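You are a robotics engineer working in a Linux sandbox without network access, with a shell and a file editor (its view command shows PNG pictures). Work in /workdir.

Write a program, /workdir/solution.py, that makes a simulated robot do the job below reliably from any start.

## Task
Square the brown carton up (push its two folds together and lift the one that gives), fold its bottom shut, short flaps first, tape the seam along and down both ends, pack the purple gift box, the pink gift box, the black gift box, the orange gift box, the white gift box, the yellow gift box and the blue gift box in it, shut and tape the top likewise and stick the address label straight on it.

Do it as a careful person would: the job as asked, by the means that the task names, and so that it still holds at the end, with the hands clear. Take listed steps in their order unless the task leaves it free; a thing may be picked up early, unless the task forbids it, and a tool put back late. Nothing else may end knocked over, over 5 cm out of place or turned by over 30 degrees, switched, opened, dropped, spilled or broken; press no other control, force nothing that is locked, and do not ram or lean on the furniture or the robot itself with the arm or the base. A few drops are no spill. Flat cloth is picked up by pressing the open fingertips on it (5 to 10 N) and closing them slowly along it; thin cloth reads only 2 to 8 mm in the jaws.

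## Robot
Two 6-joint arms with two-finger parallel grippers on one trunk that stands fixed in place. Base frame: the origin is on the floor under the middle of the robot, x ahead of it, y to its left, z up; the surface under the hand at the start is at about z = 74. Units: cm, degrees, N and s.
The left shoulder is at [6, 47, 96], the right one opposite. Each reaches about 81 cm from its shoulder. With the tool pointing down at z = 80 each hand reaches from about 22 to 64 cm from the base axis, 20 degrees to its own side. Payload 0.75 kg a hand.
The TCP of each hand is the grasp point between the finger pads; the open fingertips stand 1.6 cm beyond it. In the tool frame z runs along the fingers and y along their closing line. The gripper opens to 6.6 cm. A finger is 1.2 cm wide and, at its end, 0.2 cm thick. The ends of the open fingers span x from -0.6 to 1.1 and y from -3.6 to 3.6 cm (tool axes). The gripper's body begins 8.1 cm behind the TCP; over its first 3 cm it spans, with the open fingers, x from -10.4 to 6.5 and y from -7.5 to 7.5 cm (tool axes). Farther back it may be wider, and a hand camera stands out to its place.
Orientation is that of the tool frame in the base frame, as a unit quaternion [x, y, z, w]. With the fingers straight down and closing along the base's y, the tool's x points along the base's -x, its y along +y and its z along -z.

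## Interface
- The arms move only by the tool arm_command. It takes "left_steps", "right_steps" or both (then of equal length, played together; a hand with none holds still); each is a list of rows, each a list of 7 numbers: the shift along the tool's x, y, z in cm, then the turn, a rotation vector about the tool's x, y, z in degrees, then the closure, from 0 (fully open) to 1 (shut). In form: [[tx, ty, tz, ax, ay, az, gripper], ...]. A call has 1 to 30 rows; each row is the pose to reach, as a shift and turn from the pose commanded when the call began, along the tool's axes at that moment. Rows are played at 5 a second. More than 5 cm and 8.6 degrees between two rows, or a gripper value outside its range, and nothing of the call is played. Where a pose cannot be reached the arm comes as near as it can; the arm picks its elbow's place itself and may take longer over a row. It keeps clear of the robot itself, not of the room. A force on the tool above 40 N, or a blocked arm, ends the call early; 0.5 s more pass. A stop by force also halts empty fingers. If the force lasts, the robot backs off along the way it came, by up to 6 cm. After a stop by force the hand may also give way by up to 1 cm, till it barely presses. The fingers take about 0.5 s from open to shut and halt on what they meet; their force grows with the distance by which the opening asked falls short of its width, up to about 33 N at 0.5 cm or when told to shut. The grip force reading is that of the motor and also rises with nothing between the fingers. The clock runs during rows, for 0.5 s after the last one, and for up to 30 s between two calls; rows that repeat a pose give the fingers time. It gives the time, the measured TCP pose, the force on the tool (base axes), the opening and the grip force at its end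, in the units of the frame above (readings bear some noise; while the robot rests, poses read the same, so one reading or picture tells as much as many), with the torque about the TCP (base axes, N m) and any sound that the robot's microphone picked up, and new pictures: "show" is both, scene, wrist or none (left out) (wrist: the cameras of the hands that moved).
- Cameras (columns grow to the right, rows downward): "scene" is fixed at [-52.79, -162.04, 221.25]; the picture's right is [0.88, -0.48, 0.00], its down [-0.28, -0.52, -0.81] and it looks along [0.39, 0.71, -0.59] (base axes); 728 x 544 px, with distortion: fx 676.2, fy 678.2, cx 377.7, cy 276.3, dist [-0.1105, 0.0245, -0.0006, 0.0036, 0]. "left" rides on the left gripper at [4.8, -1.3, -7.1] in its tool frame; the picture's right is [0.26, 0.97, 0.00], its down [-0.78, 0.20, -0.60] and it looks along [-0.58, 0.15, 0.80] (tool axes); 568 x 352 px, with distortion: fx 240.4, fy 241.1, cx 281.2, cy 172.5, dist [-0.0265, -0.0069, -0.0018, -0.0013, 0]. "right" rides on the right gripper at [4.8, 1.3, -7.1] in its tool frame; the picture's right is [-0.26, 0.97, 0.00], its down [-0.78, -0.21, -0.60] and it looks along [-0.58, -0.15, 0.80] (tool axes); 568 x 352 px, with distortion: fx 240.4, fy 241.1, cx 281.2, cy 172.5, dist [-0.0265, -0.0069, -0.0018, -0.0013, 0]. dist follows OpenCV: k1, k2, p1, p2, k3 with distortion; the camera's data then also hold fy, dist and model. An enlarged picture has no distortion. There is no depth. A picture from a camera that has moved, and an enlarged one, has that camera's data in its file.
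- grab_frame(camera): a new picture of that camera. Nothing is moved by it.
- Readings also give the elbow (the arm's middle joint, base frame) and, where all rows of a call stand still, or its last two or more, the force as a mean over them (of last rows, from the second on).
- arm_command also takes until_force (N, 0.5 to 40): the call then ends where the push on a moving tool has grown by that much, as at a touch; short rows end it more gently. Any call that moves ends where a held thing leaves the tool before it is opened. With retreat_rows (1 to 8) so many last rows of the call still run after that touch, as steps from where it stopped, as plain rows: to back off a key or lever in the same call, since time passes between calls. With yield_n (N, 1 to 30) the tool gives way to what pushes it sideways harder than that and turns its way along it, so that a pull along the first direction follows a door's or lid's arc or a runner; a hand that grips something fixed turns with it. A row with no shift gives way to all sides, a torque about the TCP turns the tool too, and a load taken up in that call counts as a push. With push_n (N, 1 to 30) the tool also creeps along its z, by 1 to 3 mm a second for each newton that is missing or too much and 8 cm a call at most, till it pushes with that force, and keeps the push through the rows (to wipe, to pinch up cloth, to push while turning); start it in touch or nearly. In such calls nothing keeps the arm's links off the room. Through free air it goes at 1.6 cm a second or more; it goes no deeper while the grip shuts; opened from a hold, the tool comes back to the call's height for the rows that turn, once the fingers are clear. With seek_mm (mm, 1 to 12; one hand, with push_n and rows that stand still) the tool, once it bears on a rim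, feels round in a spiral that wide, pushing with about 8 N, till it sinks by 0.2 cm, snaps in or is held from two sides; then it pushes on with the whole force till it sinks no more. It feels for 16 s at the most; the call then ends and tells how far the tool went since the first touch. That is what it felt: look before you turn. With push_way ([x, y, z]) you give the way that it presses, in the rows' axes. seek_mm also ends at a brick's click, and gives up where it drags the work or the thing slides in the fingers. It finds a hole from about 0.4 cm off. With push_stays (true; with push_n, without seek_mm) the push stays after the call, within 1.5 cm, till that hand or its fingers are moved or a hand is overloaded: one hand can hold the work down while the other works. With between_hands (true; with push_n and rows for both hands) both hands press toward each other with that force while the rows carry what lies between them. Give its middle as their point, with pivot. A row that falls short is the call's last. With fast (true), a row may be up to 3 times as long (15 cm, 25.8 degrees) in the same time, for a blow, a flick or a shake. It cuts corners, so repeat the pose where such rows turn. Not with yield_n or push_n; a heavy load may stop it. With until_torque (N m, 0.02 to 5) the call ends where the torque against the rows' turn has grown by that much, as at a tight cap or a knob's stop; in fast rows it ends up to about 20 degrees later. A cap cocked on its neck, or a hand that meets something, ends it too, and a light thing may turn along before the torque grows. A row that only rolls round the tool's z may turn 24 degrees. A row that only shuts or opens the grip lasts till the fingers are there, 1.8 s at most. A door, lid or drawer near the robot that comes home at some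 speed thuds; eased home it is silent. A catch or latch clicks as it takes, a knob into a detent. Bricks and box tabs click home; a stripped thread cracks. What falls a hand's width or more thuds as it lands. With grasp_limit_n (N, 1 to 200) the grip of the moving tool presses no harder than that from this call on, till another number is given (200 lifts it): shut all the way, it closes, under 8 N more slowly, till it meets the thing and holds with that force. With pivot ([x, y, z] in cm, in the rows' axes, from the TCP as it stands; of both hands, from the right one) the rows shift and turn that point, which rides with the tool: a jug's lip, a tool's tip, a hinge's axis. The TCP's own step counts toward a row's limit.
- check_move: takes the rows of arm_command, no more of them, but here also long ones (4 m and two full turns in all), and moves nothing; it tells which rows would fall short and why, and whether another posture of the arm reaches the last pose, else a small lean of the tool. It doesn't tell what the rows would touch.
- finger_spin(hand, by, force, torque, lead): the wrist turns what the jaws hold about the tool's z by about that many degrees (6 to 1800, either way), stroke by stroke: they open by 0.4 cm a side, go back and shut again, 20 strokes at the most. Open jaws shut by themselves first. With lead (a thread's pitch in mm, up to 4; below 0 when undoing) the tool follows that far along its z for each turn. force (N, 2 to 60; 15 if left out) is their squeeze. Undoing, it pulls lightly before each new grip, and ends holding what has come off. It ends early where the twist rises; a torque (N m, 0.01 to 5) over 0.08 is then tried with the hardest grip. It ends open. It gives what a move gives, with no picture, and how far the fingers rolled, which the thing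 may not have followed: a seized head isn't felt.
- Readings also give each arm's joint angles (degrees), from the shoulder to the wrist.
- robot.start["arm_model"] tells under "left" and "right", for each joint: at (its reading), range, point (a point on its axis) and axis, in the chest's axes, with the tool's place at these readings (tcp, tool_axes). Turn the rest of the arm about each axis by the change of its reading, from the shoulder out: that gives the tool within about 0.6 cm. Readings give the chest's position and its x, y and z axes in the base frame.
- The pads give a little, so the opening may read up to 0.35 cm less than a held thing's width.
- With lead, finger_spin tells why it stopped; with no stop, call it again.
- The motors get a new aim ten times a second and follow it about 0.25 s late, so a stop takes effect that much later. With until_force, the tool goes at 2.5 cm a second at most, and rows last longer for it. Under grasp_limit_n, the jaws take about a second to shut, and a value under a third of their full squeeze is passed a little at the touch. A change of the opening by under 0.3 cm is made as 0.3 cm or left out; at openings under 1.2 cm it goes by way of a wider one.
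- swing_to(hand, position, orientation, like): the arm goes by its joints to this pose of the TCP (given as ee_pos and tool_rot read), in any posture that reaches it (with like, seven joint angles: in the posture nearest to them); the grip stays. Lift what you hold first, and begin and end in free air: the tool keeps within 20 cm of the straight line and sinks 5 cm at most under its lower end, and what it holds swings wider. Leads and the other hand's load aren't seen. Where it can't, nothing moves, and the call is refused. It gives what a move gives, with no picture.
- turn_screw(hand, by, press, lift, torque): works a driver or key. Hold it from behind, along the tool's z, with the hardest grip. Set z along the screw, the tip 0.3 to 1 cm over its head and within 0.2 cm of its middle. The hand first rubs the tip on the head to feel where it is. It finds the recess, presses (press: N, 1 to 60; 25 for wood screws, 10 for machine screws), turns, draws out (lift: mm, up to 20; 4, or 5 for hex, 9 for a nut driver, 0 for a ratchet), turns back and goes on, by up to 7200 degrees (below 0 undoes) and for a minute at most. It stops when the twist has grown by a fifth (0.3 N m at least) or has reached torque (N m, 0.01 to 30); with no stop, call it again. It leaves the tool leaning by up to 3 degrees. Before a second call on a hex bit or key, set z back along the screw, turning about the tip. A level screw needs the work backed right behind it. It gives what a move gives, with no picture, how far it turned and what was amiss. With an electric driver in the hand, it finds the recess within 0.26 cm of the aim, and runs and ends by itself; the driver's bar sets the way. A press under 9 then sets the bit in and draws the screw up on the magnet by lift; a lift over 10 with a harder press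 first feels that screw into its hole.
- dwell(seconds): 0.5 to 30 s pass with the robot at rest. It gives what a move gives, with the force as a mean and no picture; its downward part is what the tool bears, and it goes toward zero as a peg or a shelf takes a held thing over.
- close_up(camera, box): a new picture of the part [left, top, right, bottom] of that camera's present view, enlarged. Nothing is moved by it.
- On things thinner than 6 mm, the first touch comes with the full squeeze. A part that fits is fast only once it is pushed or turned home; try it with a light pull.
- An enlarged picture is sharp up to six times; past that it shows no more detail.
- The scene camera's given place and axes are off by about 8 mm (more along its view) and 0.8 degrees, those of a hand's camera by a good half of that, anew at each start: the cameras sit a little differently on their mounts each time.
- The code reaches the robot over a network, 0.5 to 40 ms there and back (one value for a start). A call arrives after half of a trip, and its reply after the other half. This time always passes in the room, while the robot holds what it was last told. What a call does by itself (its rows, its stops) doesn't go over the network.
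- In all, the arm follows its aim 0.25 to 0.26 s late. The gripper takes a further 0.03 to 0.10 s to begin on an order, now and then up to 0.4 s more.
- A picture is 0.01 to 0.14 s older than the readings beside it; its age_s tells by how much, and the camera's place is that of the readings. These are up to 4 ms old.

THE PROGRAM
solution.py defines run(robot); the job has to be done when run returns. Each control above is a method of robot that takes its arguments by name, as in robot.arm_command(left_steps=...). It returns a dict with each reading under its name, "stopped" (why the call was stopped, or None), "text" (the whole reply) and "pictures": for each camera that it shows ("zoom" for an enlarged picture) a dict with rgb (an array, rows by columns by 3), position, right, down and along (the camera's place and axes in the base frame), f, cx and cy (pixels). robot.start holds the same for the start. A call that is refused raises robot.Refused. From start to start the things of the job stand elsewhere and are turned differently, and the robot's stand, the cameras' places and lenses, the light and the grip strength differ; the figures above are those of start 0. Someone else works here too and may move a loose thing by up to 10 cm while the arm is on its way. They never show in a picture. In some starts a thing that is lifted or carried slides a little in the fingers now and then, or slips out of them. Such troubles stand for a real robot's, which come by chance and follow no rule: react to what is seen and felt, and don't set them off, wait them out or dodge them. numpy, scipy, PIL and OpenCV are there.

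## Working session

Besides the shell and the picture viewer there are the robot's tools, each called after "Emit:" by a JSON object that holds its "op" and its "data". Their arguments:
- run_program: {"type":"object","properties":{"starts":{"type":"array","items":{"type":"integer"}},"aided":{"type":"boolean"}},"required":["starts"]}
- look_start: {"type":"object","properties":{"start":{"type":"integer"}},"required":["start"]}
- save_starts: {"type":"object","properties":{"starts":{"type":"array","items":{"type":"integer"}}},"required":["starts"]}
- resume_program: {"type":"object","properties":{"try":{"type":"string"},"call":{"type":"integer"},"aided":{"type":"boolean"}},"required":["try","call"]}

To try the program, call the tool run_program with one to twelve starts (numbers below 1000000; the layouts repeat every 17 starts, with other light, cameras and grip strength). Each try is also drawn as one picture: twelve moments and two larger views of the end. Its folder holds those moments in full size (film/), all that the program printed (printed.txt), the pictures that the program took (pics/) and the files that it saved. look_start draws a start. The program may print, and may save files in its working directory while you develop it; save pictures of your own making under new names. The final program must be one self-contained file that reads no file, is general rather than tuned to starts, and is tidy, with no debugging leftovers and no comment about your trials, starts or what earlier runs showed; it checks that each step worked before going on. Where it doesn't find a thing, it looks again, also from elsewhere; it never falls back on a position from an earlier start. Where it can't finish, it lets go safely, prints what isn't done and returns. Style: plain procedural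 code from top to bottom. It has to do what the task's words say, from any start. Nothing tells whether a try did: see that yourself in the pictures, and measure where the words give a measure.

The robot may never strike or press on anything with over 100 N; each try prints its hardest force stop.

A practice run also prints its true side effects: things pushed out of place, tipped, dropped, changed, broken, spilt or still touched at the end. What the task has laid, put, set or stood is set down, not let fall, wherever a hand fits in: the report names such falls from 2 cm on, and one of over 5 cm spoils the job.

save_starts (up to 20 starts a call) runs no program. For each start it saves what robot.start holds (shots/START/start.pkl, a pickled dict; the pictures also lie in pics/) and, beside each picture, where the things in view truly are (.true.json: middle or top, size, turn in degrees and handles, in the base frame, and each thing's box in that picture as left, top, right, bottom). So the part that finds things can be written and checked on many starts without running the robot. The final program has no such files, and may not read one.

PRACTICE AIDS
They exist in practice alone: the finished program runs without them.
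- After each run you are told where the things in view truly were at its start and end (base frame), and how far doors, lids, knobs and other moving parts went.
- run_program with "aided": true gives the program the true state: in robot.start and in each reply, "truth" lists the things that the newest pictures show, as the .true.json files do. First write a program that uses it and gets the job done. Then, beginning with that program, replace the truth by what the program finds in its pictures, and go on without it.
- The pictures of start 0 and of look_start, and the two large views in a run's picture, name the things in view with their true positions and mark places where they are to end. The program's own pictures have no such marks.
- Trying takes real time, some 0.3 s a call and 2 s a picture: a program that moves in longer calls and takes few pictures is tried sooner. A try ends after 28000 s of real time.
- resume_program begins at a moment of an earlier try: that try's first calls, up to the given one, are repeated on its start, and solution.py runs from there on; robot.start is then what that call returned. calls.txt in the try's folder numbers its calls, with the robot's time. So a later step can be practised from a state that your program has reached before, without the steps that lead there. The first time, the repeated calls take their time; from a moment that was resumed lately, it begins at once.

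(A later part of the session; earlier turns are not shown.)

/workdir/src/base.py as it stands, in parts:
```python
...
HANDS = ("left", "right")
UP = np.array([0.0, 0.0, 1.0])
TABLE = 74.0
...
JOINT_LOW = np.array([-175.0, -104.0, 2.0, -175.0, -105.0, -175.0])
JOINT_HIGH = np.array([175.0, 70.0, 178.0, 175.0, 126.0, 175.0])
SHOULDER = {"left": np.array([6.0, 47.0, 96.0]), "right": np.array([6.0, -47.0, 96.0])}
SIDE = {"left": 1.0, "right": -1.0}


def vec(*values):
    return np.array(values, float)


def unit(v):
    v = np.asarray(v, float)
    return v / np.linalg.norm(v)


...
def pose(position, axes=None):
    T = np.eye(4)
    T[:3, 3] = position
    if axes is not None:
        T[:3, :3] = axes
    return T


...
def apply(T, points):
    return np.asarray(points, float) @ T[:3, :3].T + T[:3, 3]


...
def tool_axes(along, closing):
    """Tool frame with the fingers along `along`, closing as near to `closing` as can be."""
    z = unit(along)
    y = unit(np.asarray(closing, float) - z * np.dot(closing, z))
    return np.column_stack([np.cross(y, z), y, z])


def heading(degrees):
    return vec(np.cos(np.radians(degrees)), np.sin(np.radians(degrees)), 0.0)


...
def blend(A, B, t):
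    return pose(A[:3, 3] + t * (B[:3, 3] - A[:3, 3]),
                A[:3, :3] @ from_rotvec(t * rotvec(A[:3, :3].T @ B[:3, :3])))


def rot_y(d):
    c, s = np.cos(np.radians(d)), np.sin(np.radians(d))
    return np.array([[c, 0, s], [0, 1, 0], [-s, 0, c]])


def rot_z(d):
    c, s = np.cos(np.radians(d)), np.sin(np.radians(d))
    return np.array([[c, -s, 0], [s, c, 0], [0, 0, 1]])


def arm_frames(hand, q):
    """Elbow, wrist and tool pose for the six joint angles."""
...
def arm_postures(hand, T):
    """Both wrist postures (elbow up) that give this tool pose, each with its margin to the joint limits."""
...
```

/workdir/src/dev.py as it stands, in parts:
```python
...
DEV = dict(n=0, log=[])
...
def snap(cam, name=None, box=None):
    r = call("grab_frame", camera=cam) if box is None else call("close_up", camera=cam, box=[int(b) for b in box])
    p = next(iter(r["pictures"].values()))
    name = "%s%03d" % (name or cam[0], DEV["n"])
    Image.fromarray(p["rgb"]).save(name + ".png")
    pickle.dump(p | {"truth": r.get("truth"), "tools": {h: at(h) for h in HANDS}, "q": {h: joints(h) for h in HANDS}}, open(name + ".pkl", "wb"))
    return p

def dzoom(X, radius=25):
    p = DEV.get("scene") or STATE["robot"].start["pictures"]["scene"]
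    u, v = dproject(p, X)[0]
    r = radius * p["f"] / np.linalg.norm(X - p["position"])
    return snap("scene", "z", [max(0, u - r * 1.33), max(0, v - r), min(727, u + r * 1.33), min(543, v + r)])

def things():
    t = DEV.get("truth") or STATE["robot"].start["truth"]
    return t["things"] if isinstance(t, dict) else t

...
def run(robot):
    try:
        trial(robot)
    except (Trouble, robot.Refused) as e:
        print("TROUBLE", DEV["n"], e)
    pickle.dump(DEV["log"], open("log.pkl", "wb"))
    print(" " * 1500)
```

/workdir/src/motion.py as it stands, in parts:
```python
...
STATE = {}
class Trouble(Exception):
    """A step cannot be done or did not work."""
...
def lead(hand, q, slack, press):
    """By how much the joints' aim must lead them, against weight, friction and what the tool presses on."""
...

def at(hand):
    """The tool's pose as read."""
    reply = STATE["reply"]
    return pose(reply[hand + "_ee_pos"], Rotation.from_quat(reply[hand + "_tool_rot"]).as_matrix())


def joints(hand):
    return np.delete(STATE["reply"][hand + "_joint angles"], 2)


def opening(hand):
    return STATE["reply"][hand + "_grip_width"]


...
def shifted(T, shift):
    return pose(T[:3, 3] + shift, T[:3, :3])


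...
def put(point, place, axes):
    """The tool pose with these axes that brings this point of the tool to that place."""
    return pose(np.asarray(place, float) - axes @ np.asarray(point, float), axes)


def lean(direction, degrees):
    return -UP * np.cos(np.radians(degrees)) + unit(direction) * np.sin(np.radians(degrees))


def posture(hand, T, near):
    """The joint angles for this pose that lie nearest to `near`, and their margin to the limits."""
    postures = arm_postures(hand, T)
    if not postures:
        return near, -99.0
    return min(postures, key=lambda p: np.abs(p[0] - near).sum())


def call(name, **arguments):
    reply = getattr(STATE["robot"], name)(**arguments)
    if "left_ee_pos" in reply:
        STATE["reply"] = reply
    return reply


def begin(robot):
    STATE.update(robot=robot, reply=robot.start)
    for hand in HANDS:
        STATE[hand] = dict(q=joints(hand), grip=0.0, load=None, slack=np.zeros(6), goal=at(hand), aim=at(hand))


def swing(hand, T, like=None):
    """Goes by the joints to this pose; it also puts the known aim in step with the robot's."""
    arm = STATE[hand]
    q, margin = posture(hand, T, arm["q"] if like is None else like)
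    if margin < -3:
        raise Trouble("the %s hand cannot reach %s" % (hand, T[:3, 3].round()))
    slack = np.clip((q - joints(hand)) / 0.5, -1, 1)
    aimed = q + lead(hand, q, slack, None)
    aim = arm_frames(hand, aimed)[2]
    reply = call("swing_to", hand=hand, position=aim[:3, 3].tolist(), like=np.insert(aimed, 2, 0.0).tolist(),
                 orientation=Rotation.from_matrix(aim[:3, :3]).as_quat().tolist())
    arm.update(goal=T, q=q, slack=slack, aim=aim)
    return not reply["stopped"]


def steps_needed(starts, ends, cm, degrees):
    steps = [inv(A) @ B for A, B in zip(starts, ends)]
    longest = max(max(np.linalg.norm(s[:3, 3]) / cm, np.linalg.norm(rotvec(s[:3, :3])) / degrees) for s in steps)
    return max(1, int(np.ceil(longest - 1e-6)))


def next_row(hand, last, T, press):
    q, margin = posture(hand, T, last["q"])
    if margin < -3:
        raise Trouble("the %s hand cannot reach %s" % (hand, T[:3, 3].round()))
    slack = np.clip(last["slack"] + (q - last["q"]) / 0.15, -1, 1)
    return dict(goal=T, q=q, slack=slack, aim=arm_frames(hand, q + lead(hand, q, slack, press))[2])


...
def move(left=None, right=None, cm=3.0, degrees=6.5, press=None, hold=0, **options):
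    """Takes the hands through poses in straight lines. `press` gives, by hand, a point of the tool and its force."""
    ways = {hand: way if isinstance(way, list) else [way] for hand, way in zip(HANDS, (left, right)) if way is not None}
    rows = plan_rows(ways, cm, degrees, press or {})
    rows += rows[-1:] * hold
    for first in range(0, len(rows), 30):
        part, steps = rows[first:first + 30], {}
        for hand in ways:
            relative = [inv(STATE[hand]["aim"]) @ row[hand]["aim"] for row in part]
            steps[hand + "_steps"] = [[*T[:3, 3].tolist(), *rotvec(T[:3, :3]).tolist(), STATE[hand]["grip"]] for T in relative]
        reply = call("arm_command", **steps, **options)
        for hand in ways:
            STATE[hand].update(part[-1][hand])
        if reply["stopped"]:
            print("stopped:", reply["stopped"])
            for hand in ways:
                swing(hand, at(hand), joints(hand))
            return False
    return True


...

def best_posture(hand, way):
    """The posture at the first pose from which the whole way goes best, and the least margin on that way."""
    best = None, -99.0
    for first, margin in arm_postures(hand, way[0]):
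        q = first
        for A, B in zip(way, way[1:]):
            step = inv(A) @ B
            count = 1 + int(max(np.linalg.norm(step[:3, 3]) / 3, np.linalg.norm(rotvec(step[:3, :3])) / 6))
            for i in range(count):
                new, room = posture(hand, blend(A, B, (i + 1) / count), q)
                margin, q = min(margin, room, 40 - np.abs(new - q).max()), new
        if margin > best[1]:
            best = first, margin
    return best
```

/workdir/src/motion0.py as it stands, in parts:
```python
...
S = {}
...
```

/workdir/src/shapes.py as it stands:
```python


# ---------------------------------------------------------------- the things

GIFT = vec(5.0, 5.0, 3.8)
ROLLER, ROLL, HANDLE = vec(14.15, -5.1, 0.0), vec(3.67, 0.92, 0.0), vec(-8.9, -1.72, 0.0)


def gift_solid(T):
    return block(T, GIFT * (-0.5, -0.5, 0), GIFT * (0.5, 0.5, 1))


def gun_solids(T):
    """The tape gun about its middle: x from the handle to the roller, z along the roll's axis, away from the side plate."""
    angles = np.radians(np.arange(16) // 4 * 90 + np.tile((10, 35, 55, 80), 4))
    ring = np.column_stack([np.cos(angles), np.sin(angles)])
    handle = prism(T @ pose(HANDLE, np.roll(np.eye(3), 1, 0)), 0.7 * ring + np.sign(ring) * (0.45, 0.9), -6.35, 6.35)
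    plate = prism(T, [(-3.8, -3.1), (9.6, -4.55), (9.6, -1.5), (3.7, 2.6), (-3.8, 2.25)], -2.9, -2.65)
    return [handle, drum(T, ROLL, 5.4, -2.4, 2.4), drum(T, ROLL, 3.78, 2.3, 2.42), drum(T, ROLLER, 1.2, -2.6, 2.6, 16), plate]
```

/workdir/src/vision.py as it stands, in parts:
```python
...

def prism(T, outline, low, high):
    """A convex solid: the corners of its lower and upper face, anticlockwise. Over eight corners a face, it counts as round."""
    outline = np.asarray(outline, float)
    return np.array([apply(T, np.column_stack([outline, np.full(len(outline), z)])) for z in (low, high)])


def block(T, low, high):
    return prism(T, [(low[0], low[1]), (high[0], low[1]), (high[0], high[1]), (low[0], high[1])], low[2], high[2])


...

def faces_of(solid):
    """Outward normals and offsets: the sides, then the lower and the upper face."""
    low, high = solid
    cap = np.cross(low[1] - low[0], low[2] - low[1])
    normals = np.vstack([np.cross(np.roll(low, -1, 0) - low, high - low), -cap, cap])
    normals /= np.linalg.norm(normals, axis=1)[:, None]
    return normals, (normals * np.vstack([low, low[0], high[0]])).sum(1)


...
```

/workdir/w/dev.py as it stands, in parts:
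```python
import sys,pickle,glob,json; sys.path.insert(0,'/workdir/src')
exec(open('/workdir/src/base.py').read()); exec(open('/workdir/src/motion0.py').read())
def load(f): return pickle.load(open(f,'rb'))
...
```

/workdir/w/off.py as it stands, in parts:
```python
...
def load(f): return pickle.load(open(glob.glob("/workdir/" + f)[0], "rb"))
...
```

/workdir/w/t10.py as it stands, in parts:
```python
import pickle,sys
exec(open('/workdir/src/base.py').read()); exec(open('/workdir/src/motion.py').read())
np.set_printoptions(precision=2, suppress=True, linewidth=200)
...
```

View /workdir/w/m.png

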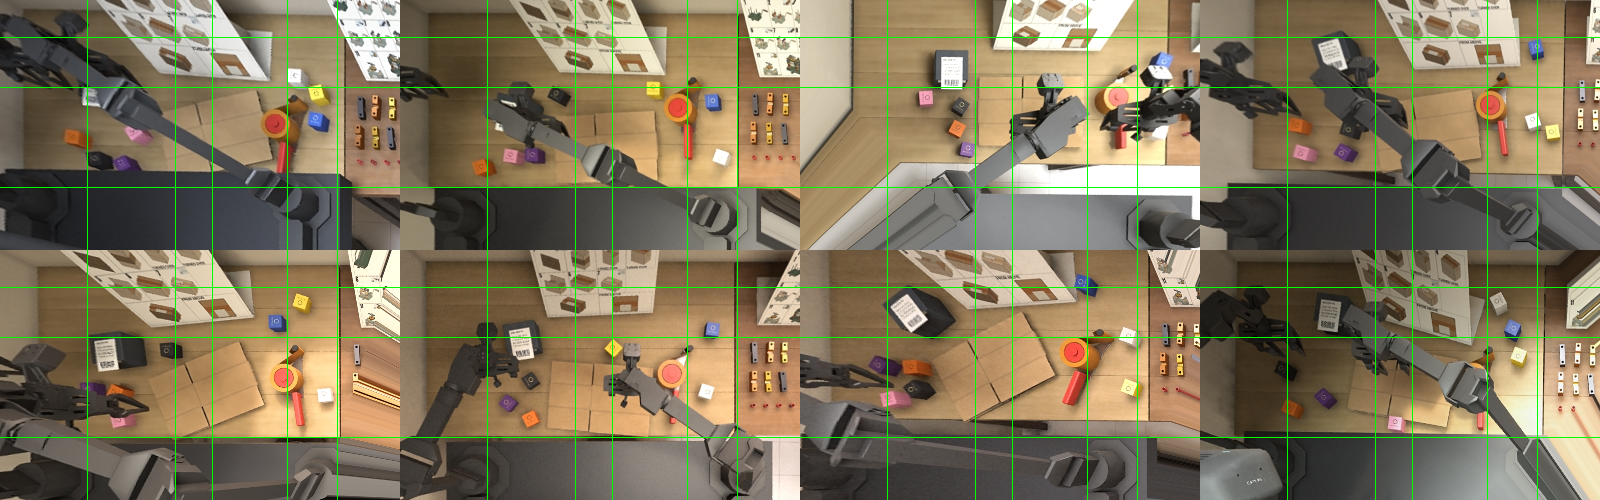

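```bash
cd /workdir && cp src/motion.py w/motion_old.py && python3 - <<'E'
s=open("src/motion.py").read()
s=s.replace('''def at(hand):
    """The tool's pose as read."""
    reply = STATE["reply"]
    return pose(reply[hand + "_ee_pos"], Rotation.from_quat(reply[hand + "_tool_rot"]).as_matrix())


def joints(hand):
    return np.delete(STATE["reply"][hand + "_joint angles"], 2)
''','''def motor_angles(hand):
    return np.delete(STATE["reply"][hand + "_joint angles"], 2)


def joints(hand):
    return motor_angles(hand) + STATE[hand]["offsets"]


def at(hand):
    return arm_frames(hand, joints(hand))[2]


def motor_pose(hand, q):
    """The pose that the robot has to be given for these joint angles."""
    return shifted(arm_frames(hand, q - STATE[hand]["offsets"])[2], SHOULDER_PLAN * (1, SIDE[hand], 1) - SHOULDER[hand])
''')
s=s.replace('''        STATE[hand] = dict(q=joints(hand), grip=0.0, load=None, slack=np.zeros(6), goal=at(hand), aim=at(hand))
''','''        STATE[hand] = dict(offsets=np.zeros(6), grip=0.0, load=None, held=np.zeros((0, 4)), slack=np.zeros(6))
        STATE[hand].update(q=joints(hand), goal=at(hand), aim=at(hand))
''')
a=s.index("def swing("); b=s.index("def steps_needed")
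s=s[:a]+'''def swing(hand, q):
    """Goes straight by the joints to these angles; it also puts the known aim in step with the robot's."""
    arm = STATE[hand]
    slack = np.clip((q - joints(hand)) / 0.5, -1, 1)
    aimed = q + lead(hand, q, slack, None)
    aim = motor_pose(hand, aimed)
    reply = call("swing_to", hand=hand, position=aim[:3, 3].tolist(), like=np.insert(aimed - arm["offsets"], 2, 0.0).tolist(),
                 orientation=Rotation.from_matrix(aim[:3, :3]).as_quat().tolist())
    arm.update(goal=arm_frames(hand, q)[2], q=q, slack=slack, aim=aim)
    return not reply["stopped"]


'''+s[b:]
s=s.replace("aim=arm_frames(hand, q + lead(hand, q, slack, press))[2])","aim=motor_pose(hand, q + lead(hand, q, slack, press)))")
s=s.replace("swing(hand, at(hand), joints(hand))","swing(hand, joints(hand))")
open("src/motion.py","w").write(s)
s=open("src/base.py").read()
s=s.replace('''SHOULDER = {"left": np.array([6.0, 47.0, 96.0]), "right": np.array([6.0, -47.0, 96.0])}
SIDE = {"left": 1.0, "right": -1.0}
''','''SIDE = {"left": 1.0, "right": -1.0}
SHOULDER_PLAN = np.array([6.0, 47.0, 96.0])
SHOULDER = {hand: SHOULDER_PLAN * (1, SIDE[hand], 1) for hand in HANDS}
''')
open("src/base.py","w").write(s)
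s=open("src/vision.py").read()
a=s.index("def prism("); b=s.index("def faces_of")
solids=s[a:b]
s=s[:a]+s[b:]
open("src/vision.py","w").write(s)
open("src/room.py","w").write('''

# ---------------------------------------------------------------- keeping clear

ROOM = {}
BERTH = 3.0


'''+solids+'''def furnish():
    """The robot's stand, the table and the walls, as blocks that the arms keep out of."""
    here = np.eye(4)
    ROOM.update(table=[block(here, (10, -120, 60), (100, 90, TABLE))], walls=[block(here, (90, -120, 60), (100, 90, 200))],
                stand=[block(here, (-20, -62, 70), (19, 62, 83.5)), block(here, (-8, -6, 70), (7, 6, 170))])


def hand_balls(hand):
    """Balls that cover the hand, in the tool's frame: a centre and a radius each."""
    half = opening(hand) / 2
    return np.array([(0.25, side * (half + 0.1 + 0.17 * back), 1.6 - back, 0.55 + 0.3 * back)
                     for side in (1, -1) for back in (0.6, 2.0, 3.8, 6.3)]
                    + [(0, y, -8.8, 2.3) for y in (-6, -3, 0, 3, 6)]
                    + [(4.8, -1.3 * SIDE[hand], -8.2, 2.8), (-8.5, 0, -12.3, 3.3), (-4.5, 0, -12.3, 3.3), (0, 0, -13, 3.8), (0, 0, -19, 4)])


def arm_balls(hand, q):
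    """Balls that cover the hand, what it holds and the arm, in the base frame."""
    elbow, wrist, T = arm_frames(hand, q)
    balls = np.vstack([hand_balls(hand), STATE[hand]["held"]])
    links = np.vstack([np.linspace(wrist, elbow, 7)[1:], np.linspace(elbow, SHOULDER[hand], 7)[1:5]])
    return np.vstack([np.column_stack([apply(T, balls[:, :3]), balls[:, 3]]), np.column_stack([links, np.full(len(links), 4.5)])])


def other(hand):
    return HANDS[hand == "left"]


def gauge(hand, ignore=()):
    """A function that tells, for joint angles, the gap between this arm and each block, and last the other arm."""
    blocks = np.array([solid for name, solids in ROOM.items() if name not in ignore for solid in solids])
    edges = np.stack([blocks[:, 0, 1], blocks[:, 0, 3], blocks[:, 1, 0]], 1) - blocks[:, :1, 0]
    centres, sizes = blocks.mean((1, 2)), np.linalg.norm(edges, axis=2)
    axes, beside = edges / sizes[..., None], arm_balls(other(hand), joints(other(hand)))

    def gaps(q):
        balls = arm_balls(hand, q)
        beyond = np.abs((balls[:, :3] - centres[:, None]) @ axes.transpose(0, 2, 1)) - sizes[:, None] / 2
        outside = np.linalg.norm(beyond.clip(0), axis=2) + beyond.max(2).clip(max=0) - balls[:, 3]
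        apart = np.linalg.norm(balls[:, None, :3] - beside[:, :3], axis=2) - balls[:, 3:] - beside[:, 3]
        return np.append(outside.min(1), apart.min() - 2)

    return gaps


def sweep(a, b):
    """About how far the hand goes between two postures, in cm."""
    return np.abs(b - a) @ vec(0.9, 0.9, 0.7, 0.35, 0.35, 0.2)


def route(hand, first, last):
    """Postures by which the arm gets from one to the other without touching anything."""
    gaps = gauge(hand)
    need = np.minimum(BERTH, np.minimum(gaps(first), gaps(last)) - 0.3)

    def free(a, b):
        return all((gaps(q) >= need).all() for q in np.linspace(a, b, 3 + int(sweep(a, b) / 2.5)))

    if free(first, last):
        return [last]
    chance = np.random.default_rng(0)
    stops = (first + chance.uniform(-0.2, 1.2, (900, 1)).clip(0, 1) * (last - first)
             + chance.normal(size=(900, 6)) * chance.uniform(0.2, 1.3, (900, 1)) * (25, 30, 30, 30, 30, 25))
    stops = [q for q in stops if (q > JOINT_LOW + 12).all() and (q < JOINT_HIGH - 4).all() and abs(q[4]) > 10
             and q[2] > 25 and (gaps(q) >= need + 1).all()]
    ahead, behind = [], []
    for stop in sorted(stops, key=lambda q: sweep(first, q) + sweep(q, last)):
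        reached, leads = free(first, stop), free(stop, last)
        if reached and leads:
            return [stop, last]
        for a, b in [(stop, b) for b in behind[:8] if reached] + [(a, stop) for a in ahead[:8] if leads]:
            if free(a, b):
                return [a, b, last]
        ahead, behind = ahead + [stop] * reached, behind + [stop] * leads
    raise Trouble("the %s arm has no free way" % hand)


def travel(hand, q):
    """Takes the arm through free air to these joint angles."""
    last = joints(hand)
    for stop in route(hand, last, q):
        between = np.linspace(last, stop, 2 + int(sweep(last, stop) / 70))[1:-1]
        for angles in [angles for angles in between if abs(angles[4]) > 10] + [stop]:
            if not swing(hand, angles):
                raise Trouble("the %s arm met something on its way" % hand)
        last = stop


def choose(hand, ways, ignore=(), reach=15.0, gap=1.5):
    """The first of these ways that the arm can follow with room to spare, else the best one; and the posture it begins in."""
    gaps, best = gauge(hand, ignore), (-1.0, None, None)
    for way in ways:
        for postures, margin in follow(hand, way):
            if (margin - 2) / reach > best[0]:
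                merit = min((margin - 2) / reach, min(gaps(q).min() for q in postures) / gap, 1.0)
                best = max(best, (merit - sweep(joints(hand), postures[0]) / 5000, way, postures[0]), key=lambda item: item[0])
        if best[0] > 0.93:
            break
    if best[0] < -0.15:
        raise Trouble("the %s hand cannot get there" % hand)
    return best[1:]


def facing(hand, place, along, roll=0.0):
    """Tool axes with the fingers this way and the camera toward the shoulder, then rolled."""
    outward = unit((np.asarray(place) - SHOULDER[hand]) * (1, 1, 0))
    return tool_axes(along, np.cross(UP, outward)) @ rot_z(roll)
''')
s=open("src/motion.py").read()
a=s.index("def best_posture")
s=s[:a]+'''def follow(hand, way):
    """For each posture that the way can begin in: the joint angles all along it, and their least margin to the limits."""
    for q, margin in arm_postures(hand, way[0]):
        postures = [q]
        for A, B in zip(way, way[1:]):
            count = steps_needed([A], [B], 3.0, 6.0) if margin > 0 else 0
            for i in range(count):
                q, room = posture(hand, blend(A, B, (i + 1) / count), postures[-1])
                margin = min(margin, room, 40 - np.abs(q - postures[-1]).max())
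                postures.append(q)
        yield postures, margin
'''
open("src/motion.py","w").write(s)
E
cat > w/e41.py <<'E'

def trial(robot):
    begin(robot); furnish()
    ROOM["things"] = [block(np.eye(4), (10, -90, 70), (90, 60, 83))]
    ROOM["easel"] = [block(pose((58, 0, 74), rot_y(18)), (0, -32, 0), (20, 18, 40))]
    rng = np.random.default_rng(1)
    T = things()
    pts = [np.array(t["centre"]) for t in T if "gift" in t["name"] or t["name"] == "brown carton"]
    park = {h: posture(h, pose(vec(22, 55 * SIDE[h], 112), facing(h, vec(22, 55 * SIDE[h], 112), -UP)), joints(h))[0] for h in HANDS}
    for h in HANDS: travel(h, park[h])
    snap("scene", "S")
    for X in ((38, 33, 76), (42, 0, 76), (50, -38, 76)): dzoom(vec(*X), 22)
    for h in HANDS:
        k = 0
        while k < 16:
            mine = [p for p in pts if p[1] * SIDE[h] > -12]
            X = np.mean([mine[i] for i in rng.integers(len(mine), size=2)], 0) if k % 3 else vec(40, 5 * SIDE[h], 75)
            out = np.degrees(np.arctan2(*(X - SHOULDER[h])[[1, 0]]))
            R = facing(h, X, lean(heading(out + rng.uniform(-130, 130)), rng.uniform(0, 48)), rng.uniform(-120, 120))
            P = put(vec(4.8, 0, -7.1) + unit((-0.3, 0, 1)) * rng.uniform(24, 40), X, R)
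            ps = [p for p in arm_postures(h, P) if p[1] > 6 and gauge(h)(p[0]).min() > 3]
            if not ps: continue
            travel(h, max(ps, key=lambda p: p[1])[0]); snap(h); k += 1
            if k % 8 == 0: dzoom(at(h)[:3, 3] - 10 * at(h)[:3, 2], 22)
        travel(h, park[h])
E
cat > mk.sh <<'E'
#!/bin/bash
# usage: mk.sh files...   (dev build: final sources + dev helpers + the given files)
cd /workdir; cat $(cat parts.txt) src/dev.py "$@" > /workdir/solution.py && python3 -m py_compile /workdir/solution.py && wc -l /workdir/solution.py
E
echo src/base.py src/motion.py src/room.py src/vision.py src/shapes.py > parts.txt
sed -i 's/"q": {h: joints(h) for h in HANDS}}/"q": {h: motor_angles(h) for h in HANDS}, "w": {h: opening(h) for h in HANDS}, "slack": {h: STATE[h]["slack"] for h in HANDS}}/' src/dev.py
sed -i 's/^for f in ("base".*/for f in open("\/workdir\/parts.txt").read().split(): exec(open("\/workdir\/" + f).read())/' w/off.py
cat > w/dry.py <<'E'
"""Dry run of solution.py against an ideal robot (kinematics only)."""
import sys, os, pickle, json, numpy as np
sys.path.insert(0, "/workdir"); os.makedirs("/tmp/dry", exist_ok=True); os.chdir("/tmp/dry")
import solution as S
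class R:
    class Refused(Exception): pass
    def __init__(s, start):
        s.start = pickle.load(open("/workdir/shots/%d/start.pkl" % start, "rb")); s.start["truth"] = json.load(open("/workdir/shots/%d/pics/000_scene.true.json" % start))
    def __getattr__(s, name):
        def f(**k):
            r = dict(S.STATE["reply"]); r["stopped"] = None; r["pictures"] = {"scene": s.start["pictures"]["scene"]}
            return r
        return f
_j = S.joints
S.joints = lambda h: S.STATE[h]["q"] if "q" in S.STATE[h] else _j(h)
S.opening = lambda h: 6.6 * (1 - S.STATE[h]["grip"])
S.angles = S.snap = S.dzoom = lambda *a, **k: None
if len(sys.argv) > 2: exec(sys.argv[2])
S.run(R(int(sys.argv[1]) if len(sys.argv) > 1 else 14)); print("calls", S.DEV["n"])
E
./mk.sh w/e41.py && for s in 3 9 12 16; do ( time python3 w/dry.py $s ) 2>&1 | grep -v '^ *$' | head -8; done
```

```text
717 /workdir/solution.py
calls 89
real	0m0.945s
user	0m0.990s
sys	0m0.071s
calls 88
real	0m0.638s
user	0m0.792s
sys	0m0.046s
calls 88
real	0m0.682s
user	0m0.861s
sys	0m0.023s
calls 83
real	0m0.795s
user	0m0.952s
sys	0m0.040s
```

Emit:
{"op": "run_program", "data": {"starts": [3,9,12,16,4,13], "aided": true}}

```text
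start 3: the program ran to its end; ended at 15 s after 16 calls; force stops 0; side effects: none; picture: runs/071_start3/film.png
truly, at the start (base frame, cm): brown carton middle [44.7, 7.5, 74.2], turned -90.0 degrees; purple gift box middle [29.1, 28.2, 75.9], turned 43.0 degrees; brown carton inside top [40.2, 7.5, 82.8], turned -90.0 degrees; pink gift box middle [43.8, 35.4, 75.9], turned 57.0 degrees; black gift box middle [47.3, 26.9, 75.9], turned 132.0 degrees; orange gift box middle [38.2, 45.4, 75.9], turned -161.0 degrees; white gift box middle [40.8, -47.3, 75.9], turned -148.0 degrees; yellow gift box middle [50.3, -52.8, 75.9], turned 74.0 degrees; blue gift box middle [66.9, -32.2, 75.9], turned 7.0 degrees; address label middle [56.2, 31.0, 81.5], turned -90.0 degrees; label feeder middle [58.8, 31.0, 77.7], turned -90.0 degrees; brown carton back bottom flap middle [35.3, -9.5, 75.2], turned to 0.0 degrees (shut 90.0, open 0.0); brown carton right bottom flap middle [35.7, -13.0, 74.5], turned to -0.0 degrees (shut 90.0, open 0.0); brown carton left wall middle [44.7, 11.0, 74.9], turned to 2.0 degrees (shut 90.0, open 0.0); brown carton left bottom flap middle [35.7, 11.0, 74.9], turned to 0.0 degrees (shut 90.0, open 0.0); brown carton back wall middle [44.7, -9.5, 75.2], turned to 178.0 degrees (shut 90.0, open 0.0)
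truly, at the end (base frame, cm): purple gift box middle [29.1, 28.2, 75.9], turned 43.0 degrees; brown carton inside top [40.2, 7.5, 82.8], turned -90.0 degrees; pink gift box middle [43.8, 35.4, 75.9], turned 57.0 degrees; black gift box middle [47.3, 26.9, 75.9], turned 132.0 degrees; orange gift box middle [38.2, 45.4, 75.9], turned -161.0 degrees; white gift box middle [40.8, -47.3, 75.9], turned -148.0 degrees; yellow gift box middle [50.3, -52.8, 75.9], turned 74.0 degrees; blue gift box middle [66.9, -32.2, 75.9], turned 7.0 degrees; address label middle [56.2, 31.0, 81.5], turned -90.0 degrees; brown carton left bottom flap middle [35.7, 11.0, 74.9], turned to 0.0 degrees (shut 90.0, open 0.0); label feeder middle [58.8, 31.0, 77.7], turned -90.0 degrees; brown carton left wall middle [44.7, 11.0, 74.9], turned to 2.0 degrees (shut 90.0, open 0.0); brown carton front bottom flap middle [35.3, 7.5, 74.2], turned to 0.0 degrees (shut 90.0, open 0.0); red spring middle [36.7, -62.0, 75.0], turned -90.0 degrees; red spring middle [36.7, -67.2, 75.0], turned -20.0 degrees; red spring middle [36.7, -72.4, 75.0], turned 50.0 degrees
truly, parts that move: brown carton back bottom flap turns from 90 (shut) to 0 (open) degrees: 0 at the start, 0 to 0 on the way, 0 at the end; brown carton right bottom flap turns from 90 (shut) to 0 (open) degrees: -0 at the start, -0 to -0 on the way, -0 at the end; brown carton left wall turns from 90 (shut) to 0 (open) degrees: 2 at the start, 2 to 2 on the way, 2 at the end; brown carton left bottom flap turns from 90 (shut) to 0 (open) degrees: 0 at the start, 0 to 0 on the way, 0 at the end; brown carton back wall turns from 90 (shut) to 0 (open) degrees: 178 at the start, 178 to 178 on the way, 178 at the end; brown carton right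 wall turns from 90 (shut) to 0 (open) degrees: 2 at the start, 2 to 2 on the way, 2 at the end; brown carton front bottom flap turns from 90 (shut) to 0 (open) degrees: 0 at the start, 0 to 0 on the way, 0 at the end; brown carton back top flap turns from 90 (shut) to 0 (open) degrees: 0 at the start, 0 to 0 on the way, 0 at the end
TROUBLE 15 it found no way there; nothing moved

start 9: the program ran to its end; ended at 17 s after 17 calls; force stops 0; side effects: none; picture: runs/071_start9/film.png
truly, at the start (base frame, cm): purple gift box middle [29.1, 25.8, 75.9], turned -6.0 degrees; brown carton inside top [27.5, 1.9, 82.8], turned -70.0 degrees; pink gift box middle [25.9, 41.0, 75.9], turned -132.0 degrees; black gift box middle [37.9, 23.2, 75.9], turned -122.0 degrees; orange gift box middle [35.4, 36.3, 75.9], turned 116.0 degrees; white gift box middle [36.6, -48.9, 75.9], turned -130.0 degrees; yellow gift box middle [48.9, -55.7, 75.9], turned 14.0 degrees; blue gift box middle [27.3, -50.7, 75.9], turned 168.0 degrees; address label middle [49.3, 25.2, 81.5], turned -53.0 degrees; brown carton back bottom flap middle [28.7, -15.8, 75.2], turned to 0.0 degrees (shut 90.0, open 0.0); brown carton back wall middle [37.5, -12.6, 75.2], turned to 178.0 degrees (shut 90.0, open 0.0); brown carton back top flap middle [46.3, -9.4, 75.2], turned to 0.0 degrees (shut 90.0, open 0.0); brown carton left wall middle [30.5, 6.7, 74.9], turned to 2.0 degrees (shut 90.0, open 0.0); brown carton left top flap middle [38.9, 9.8, 74.9], turned to 0.0 degrees (shut 90.0, open 0.0); brown carton front top flap middle [40.5, 6.6, 74.2], turned to 0.0 degrees (shut 90.0, open 0.0); brown carton front bottom flap middle [22.9, 0.2, 74.2], turned to 0.0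 degrees (shut 90.0, open 0.0)
truly, at the end (base frame, cm): brown carton middle [31.7, 3.4, 74.2], turned -70.0 degrees; purple gift box middle [29.1, 25.8, 75.9], turned -6.0 degrees; brown carton inside top [27.5, 1.9, 82.8], turned -70.0 degrees; pink gift box middle [25.9, 41.0, 75.9], turned -132.0 degrees; black gift box middle [37.9, 23.2, 75.9], turned -122.0 degrees; orange gift box middle [35.4, 36.3, 75.9], turned 116.0 degrees; white gift box middle [36.6, -48.9, 75.9], turned -130.0 degrees; yellow gift box middle [48.9, -55.7, 75.9], turned 14.0 degrees; blue gift box middle [27.3, -50.7, 75.9], turned 168.0 degrees; address label middle [49.3, 25.2, 81.5], turned -53.0 degrees; label feeder middle [51.3, 26.8, 77.7], turned -53.0 degrees; red spring middle [31.7, -67.0, 75.0], turned -90.0 degrees; red spring middle [31.7, -72.2, 75.0], turned -20.0 degrees; tall bronze bearing middle [41.2, -67.0, 75.3], turned -90.0 degrees; red spring middle [31.7, -77.4, 75.0], turned 50.0 degrees
truly, parts that move: brown carton back bottom flap turns from 90 (shut) to 0 (open) degrees: 0 at the start, 0 to 0 on the way, 0 at the end; brown carton back wall turns from 90 (shut) to 0 (open) degrees: 178 at the start, 178 to 178 on the way, 178 at the end; brown carton back top flap turns from 90 (shut) to 0 (open) degrees: 0 at the start, 0 to 0 on the way, 0 at the end; brown carton left wall turns from 90 (shut) to 0 (open) degrees: 2 at the start, 2 to 2 on the way, 2 at the end; brown carton left top flap turns from 90 (shut) to 0 (open) degrees: 0 at the start, 0 to 0 on the way, 0 at the end; brown carton front top flap turns from 90 (shut) to 0 (open) degrees: 0 at the start, 0 to 0 on the way, 0 at the end; brown carton front bottom flap turns from 90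 (shut) to 0 (open) degrees: 0 at the start, 0 to 0 on the way, 0 at the end; brown carton left bottom flap turns from 90 (shut) to 0 (open) degrees: 0 at the start, 0 to 0 on the way, 0 at the end
TROUBLE 16 it found no way there; nothing moved

start 12: the program ran to its end; ended at 16 s after 16 calls; force stops 0; side effects: none; picture: runs/071_start12/film.png
truly, at the start (base frame, cm): purple gift box middle [25.7, 24.2, 75.9], turned -144.0 degrees; brown carton inside top [30.2, 7.5, 82.8], turned -90.0 degrees; pink gift box middle [43.5, 41.7, 75.9], turned -77.0 degrees; black gift box middle [54.0, 21.2, 75.9], turned 89.0 degrees; orange gift box middle [27.3, 44.6, 75.9], turned -160.0 degrees; white gift box middle [28.1, -44.1, 75.9], turned -8.0 degrees; yellow gift box middle [57.5, -46.8, 75.9], turned -39.0 degrees; blue gift box middle [34.7, -53.6, 75.9], turned -169.0 degrees; address label middle [46.2, 31.0, 81.5], turned -90.0 degrees; brown carton back wall middle [34.7, -9.5, 75.2], turned to 178.0 degrees (shut 90.0, open 0.0); brown carton back bottom flap middle [25.3, -9.5, 75.2], turned to 0.0 degrees (shut 90.0, open 0.0); brown carton back top flap middle [44.1, -9.5, 75.2], turned to 0.0 degrees (shut 90.0, open 0.0); brown carton left wall middle [34.7, 11.0, 74.9], turned to 2.0 degrees (shut 90.0, open 0.0); brown carton left bottom flap middle [25.7, 11.0, 74.9], turned to 0.0 degrees (shut 90.0, open 0.0); brown carton front bottom flap middle [25.3, 7.5, 74.2], turned to 0.0 degrees (shut 90.0, open 0.0); red tape gun middle [35.6, -32.6, 76.9], turned 2.0 degrees
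truly, at the end (base frame, cm): purple gift box middle [25.7, 24.2, 75.9], turned -144.0 degrees; brown carton inside top [30.2, 7.5, 82.8], turned -90.0 degrees; pink gift box middle [43.5, 41.7, 75.9], turned -77.0 degrees; black gift box middle [54.0, 21.2, 75.9], turned 89.0 degrees; orange gift box middle [27.3, 44.6, 75.9], turned -160.0 degrees; white gift box middle [28.1, -44.1, 75.9], turned -8.0 degrees; yellow gift box middle [57.5, -46.8, 75.9], turned -39.0 degrees; blue gift box middle [34.7, -53.6, 75.9], turned -169.0 degrees; address label middle [46.2, 31.0, 81.5], turned -90.0 degrees; label feeder middle [48.8, 31.0, 77.7], turned -90.0 degrees; brown carton left bottom flap middle [25.7, 11.0, 74.9], turned to 0.0 degrees (shut 90.0, open 0.0); brown carton left wall middle [34.7, 11.0, 74.9], turned to 2.0 degrees (shut 90.0, open 0.0); red spring middle [26.7, -62.0, 75.0], turned -90.0 degrees; red spring middle [26.7, -67.2, 75.0], turned -20.0 degrees; brown carton left top flap middle [43.7, 11.0, 74.9], turned to 0.0 degrees (shut 90.0, open 0.0); brown carton front bottom flap middle [25.3, 7.5, 74.2], turned to 0.0 degrees (shut 90.0, open 0.0)
truly, parts that move: brown carton back wall turns from 90 (shut) to 0 (open) degrees: 178 at the start, 178 to 178 on the way, 178 at the end; brown carton back bottom flap turns from 90 (shut) to 0 (open) degrees: 0 at the start, 0 to 0 on the way, 0 at the end; brown carton back top flap turns from 90 (shut) to 0 (open) degrees: 0 at the start, 0 to 0 on the way, 0 at the end; brown carton left wall turns from 90 (shut) to 0 (open) degrees: 2 at the start, 2 to 2 on the way, 2 at the end; brown carton left bottom flap turns from 90 (shut) to 0 (open) degrees: 0 at the start, 0 to 0 on the way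, 0 at the end; brown carton front bottom flap turns from 90 (shut) to 0 (open) degrees: 0 at the start, 0 to 0 on the way, 0 at the end; brown carton front top flap turns from 90 (shut) to 0 (open) degrees: 0 at the start, 0 to 0 on the way, 0 at the end; brown carton left top flap turns from 90 (shut) to 0 (open) degrees: 0 at the start, 0 to 0 on the way, 0 at the end
TROUBLE 15 it found no way there; nothing moved

start 16: the program ran to its end; ended at 16 s after 16 calls; force stops 0; side effects: none; picture: runs/071_start16/film.png
truly, at the start (base frame, cm): brown carton middle [41.7, 14.0, 74.2], turned -99.0 degrees; purple gift box middle [33.8, 35.4, 75.9], turned 133.0 degrees; brown carton inside top [37.3, 14.7, 82.8], turned -99.0 degrees; pink gift box middle [23.8, 7.2, 75.9], turned -96.0 degrees; black gift box middle [44.5, 51.4, 75.9], turned -22.0 degrees; orange gift box middle [29.4, 48.3, 75.9], turned -25.0 degrees; white gift box middle [72.1, -32.1, 75.9], turned 28.0 degrees; yellow gift box middle [51.0, -40.5, 75.9], turned 69.0 degrees; blue gift box middle [61.6, -37.9, 75.9], turned 155.0 degrees; address label middle [62.4, 30.8, 81.5], turned -97.0 degrees; brown carton left bottom flap middle [33.4, 18.9, 74.9], turned to 0.0 degrees (shut 90.0, open 0.0); brown carton left wall middle [42.3, 17.5, 74.9], turned to 2.0 degrees (shut 90.0, open 0.0); brown carton front bottom flap middle [32.5, 15.5, 74.2], turned to 0.0 degrees (shut 90.0, open 0.0); brown carton back bottom flap middle [29.7, -1.2, 75.2], turned to 0.0 degrees (shut 90.0, open 0.0); brown carton right bottom flap middle [29.5, -4.8, 74.5], turned to -0.0 degrees (shut 90.0, open 0.0); brown carton back wall middle [39.0, -2.8, 75.2], turned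 to 178.0 degrees (shut 90.0, open 0.0)
truly, at the end (base frame, cm): purple gift box middle [33.8, 35.4, 75.9], turned 133.0 degrees; brown carton inside top [37.3, 14.7, 82.8], turned -99.0 degrees; pink gift box middle [23.8, 7.2, 75.9], turned -96.0 degrees; black gift box middle [44.5, 51.4, 75.9], turned -22.0 degrees; orange gift box middle [29.4, 48.3, 75.9], turned -25.0 degrees; white gift box middle [72.1, -32.1, 75.9], turned 28.0 degrees; yellow gift box middle [51.0, -40.5, 75.9], turned 69.0 degrees; blue gift box middle [61.6, -37.9, 75.9], turned 155.0 degrees; address label middle [62.4, 30.8, 81.5], turned -97.0 degrees; brown carton left bottom flap middle [33.4, 18.9, 74.9], turned to 0.0 degrees (shut 90.0, open 0.0); brown carton front bottom flap middle [32.5, 15.5, 74.2], turned to 0.0 degrees (shut 90.0, open 0.0); brown carton left wall middle [42.3, 17.5, 74.9], turned to 2.0 degrees (shut 90.0, open 0.0); red spring middle [31.7, -57.0, 75.0], turned -90.0 degrees; red spring middle [31.7, -62.2, 75.0], turned -20.0 degrees; red spring middle [31.7, -67.4, 75.0], turned 50.0 degrees; tall bronze bearing middle [41.2, -57.0, 75.3], turned -90.0 degrees
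truly, parts that move: brown carton left bottom flap turns from 90 (shut) to 0 (open) degrees: 0 at the start, 0 to 0 on the way, 0 at the end; brown carton left wall turns from 90 (shut) to 0 (open) degrees: 2 at the start, 2 to 2 on the way, 2 at the end; brown carton front bottom flap turns from 90 (shut) to 0 (open) degrees: 0 at the start, 0 to 0 on the way, 0 at the end; brown carton back bottom flap turns from 90 (shut) to 0 (open) degrees: 0 at the start, 0 to 0 on the way, 0 at the end; brown carton right bottom flap turns from 90 (shut) to 0 (open) degrees: -0 at the start, -0 to -0 on the way, -0 at the end; brown carton back wall turns from 90 (shut) to 0 (open) degrees: 178 at the start, 178 to 178 on the way, 178 at the end; brown carton back top flap turns from 90 (shut) to 0 (open) degrees: 0 at the start, 0 to 0 on the way, 0 at the end; brown carton right wall turns from 90 (shut) to 0 (open) degrees: 2 at the start, 2 to 2 on the way, 2 at the end
TROUBLE 15 it found no way there; nothing moved

start 4: the program ran to its end; ended at 127 s after 127 calls; force stops 0; side effects: none; picture: runs/071_start4/film.png
truly, at the start (base frame, cm): brown carton middle [49.7, 2.5, 74.2], turned -90.0 degrees; purple gift box middle [34.4, 19.1, 75.9], turned -100.0 degrees; brown carton inside top [45.2, 2.5, 82.8], turned -90.0 degrees; pink gift box middle [53.7, 35.1, 75.9], turned -176.0 degrees; black gift box middle [50.8, 21.8, 75.9], turned -122.0 degrees; orange gift box middle [42.2, 23.1, 75.9], turned -117.0 degrees; white gift box middle [42.0, -54.1, 75.9], turned 75.0 degrees; yellow gift box middle [56.1, -57.3, 75.9], turned -148.0 degrees; blue gift box middle [68.8, -55.2, 75.9], turned 67.0 degrees; address label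 middle [61.2, 26.0, 81.5], turned -90.0 degrees; brown carton back bottom flap middle [40.3, -14.5, 75.2], turned to 0.0 degrees (shut 90.0, open 0.0); brown carton back wall middle [49.7, -14.5, 75.2], turned to 178.0 degrees (shut 90.0, open 0.0); brown carton left bottom flap middle [40.7, 6.0, 74.9], turned to 0.0 degrees (shut 90.0, open 0.0); brown carton front bottom flap middle [40.3, 2.5, 74.2], turned to 0.0 degrees (shut 90.0, open 0.0); brown carton left wall middle [49.7, 6.0, 74.9], turned to 2.0 degrees (shut 90.0, open 0.0); brown carton back top flap middle [59.1, -14.5, 75.2], turned to 0.0 degrees (shut 90.0, open 0.0)
truly, at the end (base frame, cm): brown carton middle [49.7, 2.5, 74.2], turned -90.0 degrees; purple gift box middle [34.4, 19.1, 75.9], turned -100.0 degrees; brown carton inside top [45.2, 2.5, 82.8], turned -90.0 degrees; pink gift box middle [53.7, 35.1, 75.9], turned -176.0 degrees; black gift box middle [50.8, 21.8, 75.9], turned -122.0 degrees; orange gift box middle [42.2, 23.1, 75.9], turned -117.0 degrees; white gift box middle [42.0, -54.1, 75.9], turned 75.0 degrees; yellow gift box middle [56.1, -57.3, 75.9], turned -148.0 degrees; blue gift box middle [68.8, -55.2, 75.9], turned 67.0 degrees; address label middle [61.2, 26.0, 81.5], turned -90.0 degrees; red spring middle [41.7, -67.0, 75.0], turned -90.0 degrees
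truly, parts that move: brown carton back bottom flap turns from 90 (shut) to 0 (open) degrees: 0 at the start, 0 to 0 on the way, 0 at the end; brown carton back wall turns from 90 (shut) to 0 (open) degrees: 178 at the start, 178 to 178 on the way, 178 at the end; brown carton left bottom flap turns from 90 (shut) to 0 (open) degrees: 0 at the start, 0 to 0 on the way, 0 at the end; brown carton front bottom flap turns from 90 (shut) to 0 (open) degrees: 0 at the start, 0 to 0 on the way, 0 at the end; brown carton left wall turns from 90 (shut) to 0 (open) degrees: 2 at the start, 2 to 2 on the way, 2 at the end; brown carton back top flap turns from 90 (shut) to 0 (open) degrees: 0 at the start, 0 to 0 on the way, 0 at the end; brown carton left top flap turns from 90 (shut) to 0 (open) degrees: 0 at the start, 0 to 0 on the way, 0 at the end; brown carton front top flap turns from 90 (shut) to 0 (open) degrees: 0 at the start, 0 to 0 on the way, 0 at the end

start 13: the program ran to its end; ended at 16 s after 16 calls; force stops 0; side effects: none; picture: runs/071_start13/film.png
truly, at the start (base frame, cm): brown carton middle [35.3, 12.4, 74.2], turned -95.0 degrees; purple gift box middle [32.6, 39.8, 75.9], turned -39.0 degrees; brown carton inside top [30.8, 12.8, 82.8], turned -95.0 degrees; pink gift box middle [49.6, 48.6, 75.9], turned 112.0 degrees; black gift box middle [41.4, 31.1, 75.9], turned -146.0 degrees; orange gift box middle [26.4, 31.0, 75.9], turned -63.0 degrees; white gift box middle [37.0, -37.5, 75.9], turned 162.0 degrees; yellow gift box middle [53.9, -1.4, 75.9], turned -42.0 degrees; blue gift box middle [61.2, -40.1, 75.9], turned -97.0 degrees; address label middle [54.3, 33.0, 81.5], turned -81.0 degrees; brown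 carton back wall middle [33.9, -4.5, 75.2], turned to 178.0 degrees (shut 90.0, open 0.0); brown carton back top flap middle [43.3, -5.3, 75.2], turned to 0.0 degrees (shut 90.0, open 0.0); brown carton back bottom flap middle [24.6, -3.7, 75.2], turned to 0.0 degrees (shut 90.0, open 0.0); label feeder middle [56.8, 33.4, 77.7], turned -81.0 degrees; brown carton left wall middle [35.6, 15.9, 74.9], turned to 2.0 degrees (shut 90.0, open 0.0); red tape gun middle [39.9, -24.3, 76.9], turned -6.0 degrees
truly, at the end (base frame, cm): purple gift box middle [32.6, 39.8, 75.9], turned -39.0 degrees; brown carton inside top [30.8, 12.8, 82.8], turned -95.0 degrees; pink gift box middle [49.6, 48.6, 75.9], turned 112.0 degrees; black gift box middle [41.4, 31.1, 75.9], turned -146.0 degrees; orange gift box middle [26.4, 31.0, 75.9], turned -63.0 degrees; white gift box middle [37.0, -37.5, 75.9], turned 162.0 degrees; yellow gift box middle [53.9, -1.4, 75.9], turned -42.0 degrees; blue gift box middle [61.2, -40.1, 75.9], turned -97.0 degrees; address label middle [54.3, 33.0, 81.5], turned -81.0 degrees; brown carton left bottom flap middle [26.6, 16.7, 74.9], turned to 0.0 degrees (shut 90.0, open 0.0); red spring middle [31.7, -57.0, 75.0], turned -90.0 degrees; label feeder middle [56.8, 33.4, 77.7], turned -81.0 degrees; red spring middle [31.7, -62.2, 75.0], turned -20.0 degrees; brown carton left wall middle [35.6, 15.9, 74.9], turned to 2.0 degrees (shut 90.0, open 0.0); red spring middle [31.7, -67.4, 75.0], turned 50.0 degrees; tall bronze bearing middle [41.2, -57.0, 75.3], turned -90.0 degrees
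truly, parts that move: brown carton back wall turns from 90 (shut) to 0 (open) degrees: 178 at the start, 178 to 178 on the way, 178 at the end; brown carton back top flap turns from 90 (shut) to 0 (open) degrees: 0 at the start, 0 to 0 on the way, 0 at the end; brown carton back bottom flap turns from 90 (shut) to 0 (open) degrees: 0 at the start, 0 to 0 on the way, 0 at the end; brown carton left wall turns from 90 (shut) to 0 (open) degrees: 2 at the start, 2 to 2 on the way, 2 at the end; brown carton front top flap turns from 90 (shut) to 0 (open) degrees: 0 at the start, 0 to 0 on the way, 0 at the end; brown carton front bottom flap turns from 90 (shut) to 0 (open) degrees: 0 at the start, 0 to 0 on the way, 0 at the end; brown carton left bottom flap turns from 90 (shut) to 0 (open) degrees: 0 at the start, 0 to 0 on the way, 0 at the end; brown carton left top flap turns from 90 (shut) to 0 (open) degrees: 0 at the start, 0 to 0 on the way, 0 at the end
TROUBLE 15 it found no way there; nothing moved
```

```bash
cd /workdir && tail -4 runs/071_start3/calls.txt | cut -c1-420; cat > /tmp/t.py <<'E'
sw=S.swing
def swing(h,q):
    a=S.joints(h); P=np.array([S.arm_frames(h,x)[2][:3,3] for x in np.linspace(a,q,21)]); d=S.unit(P[-1]-P[0]+1e-9)
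    if 12<S.DEV["n"]<18: print(S.DEV["n"],h,a.round(),q.round(),P[0].round(),P[-1].round(),"sink",(min(P[0,2],P[-1,2])-P[:,2].min()).round(1),"off",np.linalg.norm(np.cross(P-P[0],d),axis=1).max().round(1))
    return sw(h,q)
S.swing=swing
E
for s in 3 9; do python3 w/dry.py $s "exec(open('/tmp/t.py').read())" | grep -v '^ *$'; done; ls runs/071_start3
```

```text
12 11.9 s swing_to
13 12.0 s grab_frame
14 14.1 s swing_to
15 15.4 s swing_to
13 left [ -3. -20. 128.  11.  85. -21.] [ 22.  -4. 110.  -1.  84.  11.] [26. 44. 98.] [33. 36. 99.] sink 0.0 off 0.9
14 left [ 22.  -4. 110.  -1.  84.  11.] [ 48.  11.  91. -14.  83.  43.] [33. 36. 99.] [36. 21. 98.] sink 0.0 off 1.1
15 left [ 48.  11.  91. -14.  83.  43.] [ 73.  27.  73. -26.  83.  75.] [36. 21. 98.] [28.  4. 97.] sink 0.0 off 1.3
16 left [ 73.  27.  73. -26.  83.  75.] [40. 19. 85. 21. 67. 68.] [28.  4. 97.] [39. 11. 97.] sink 1.4 off 1.7
17 left [40. 19. 85. 21. 67. 68.] [ 16.   8. 101.  25.  71.  40.] [39. 11. 97.] [41. 29. 97.] sink 0.0 off 1.1
calls 89
13 left [-52. -39. 154.  14.  93. -67.] [-16. -31. 145.   5.  91. -26.] [12. 47. 93.] [15. 48. 95.] sink 0.0 off 0.5
14 left [-16. -31. 145.   5.  91. -26.] [ 20. -24. 136.  -4.  88.  16.] [15. 48. 95.] [20. 44. 96.] sink 0.0 off 0.7
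15 left [ 20. -24. 136.  -4.  88.  16.] [ 56. -17. 127. -14.  86.  57.] [20. 44. 96.] [21. 33. 97.] sink 0.0 off 1.0
16 left [ 56. -17. 127. -14.  86.  57.] [ 93.  -9. 118. -23.  83.  98.] [21. 33. 97.] [13. 21. 99.] sink 0.0 off 1.3
17 left [ 93.  -9. 118. -23.  83.  98.] [ 66.   5. 102.  -1.  75.  83.] [13. 21. 99.] [21. 14. 97.] sink 0.0 off 0.9
calls 88
S006.pkl
S006.png
calls.txt
film
film.png
l013.pkl
l013.png
log.pkl
pics
printed.txt
solution.py
z007.pkl
z007.png
z008.pkl
z008.png
z009.pkl
z009.png
```

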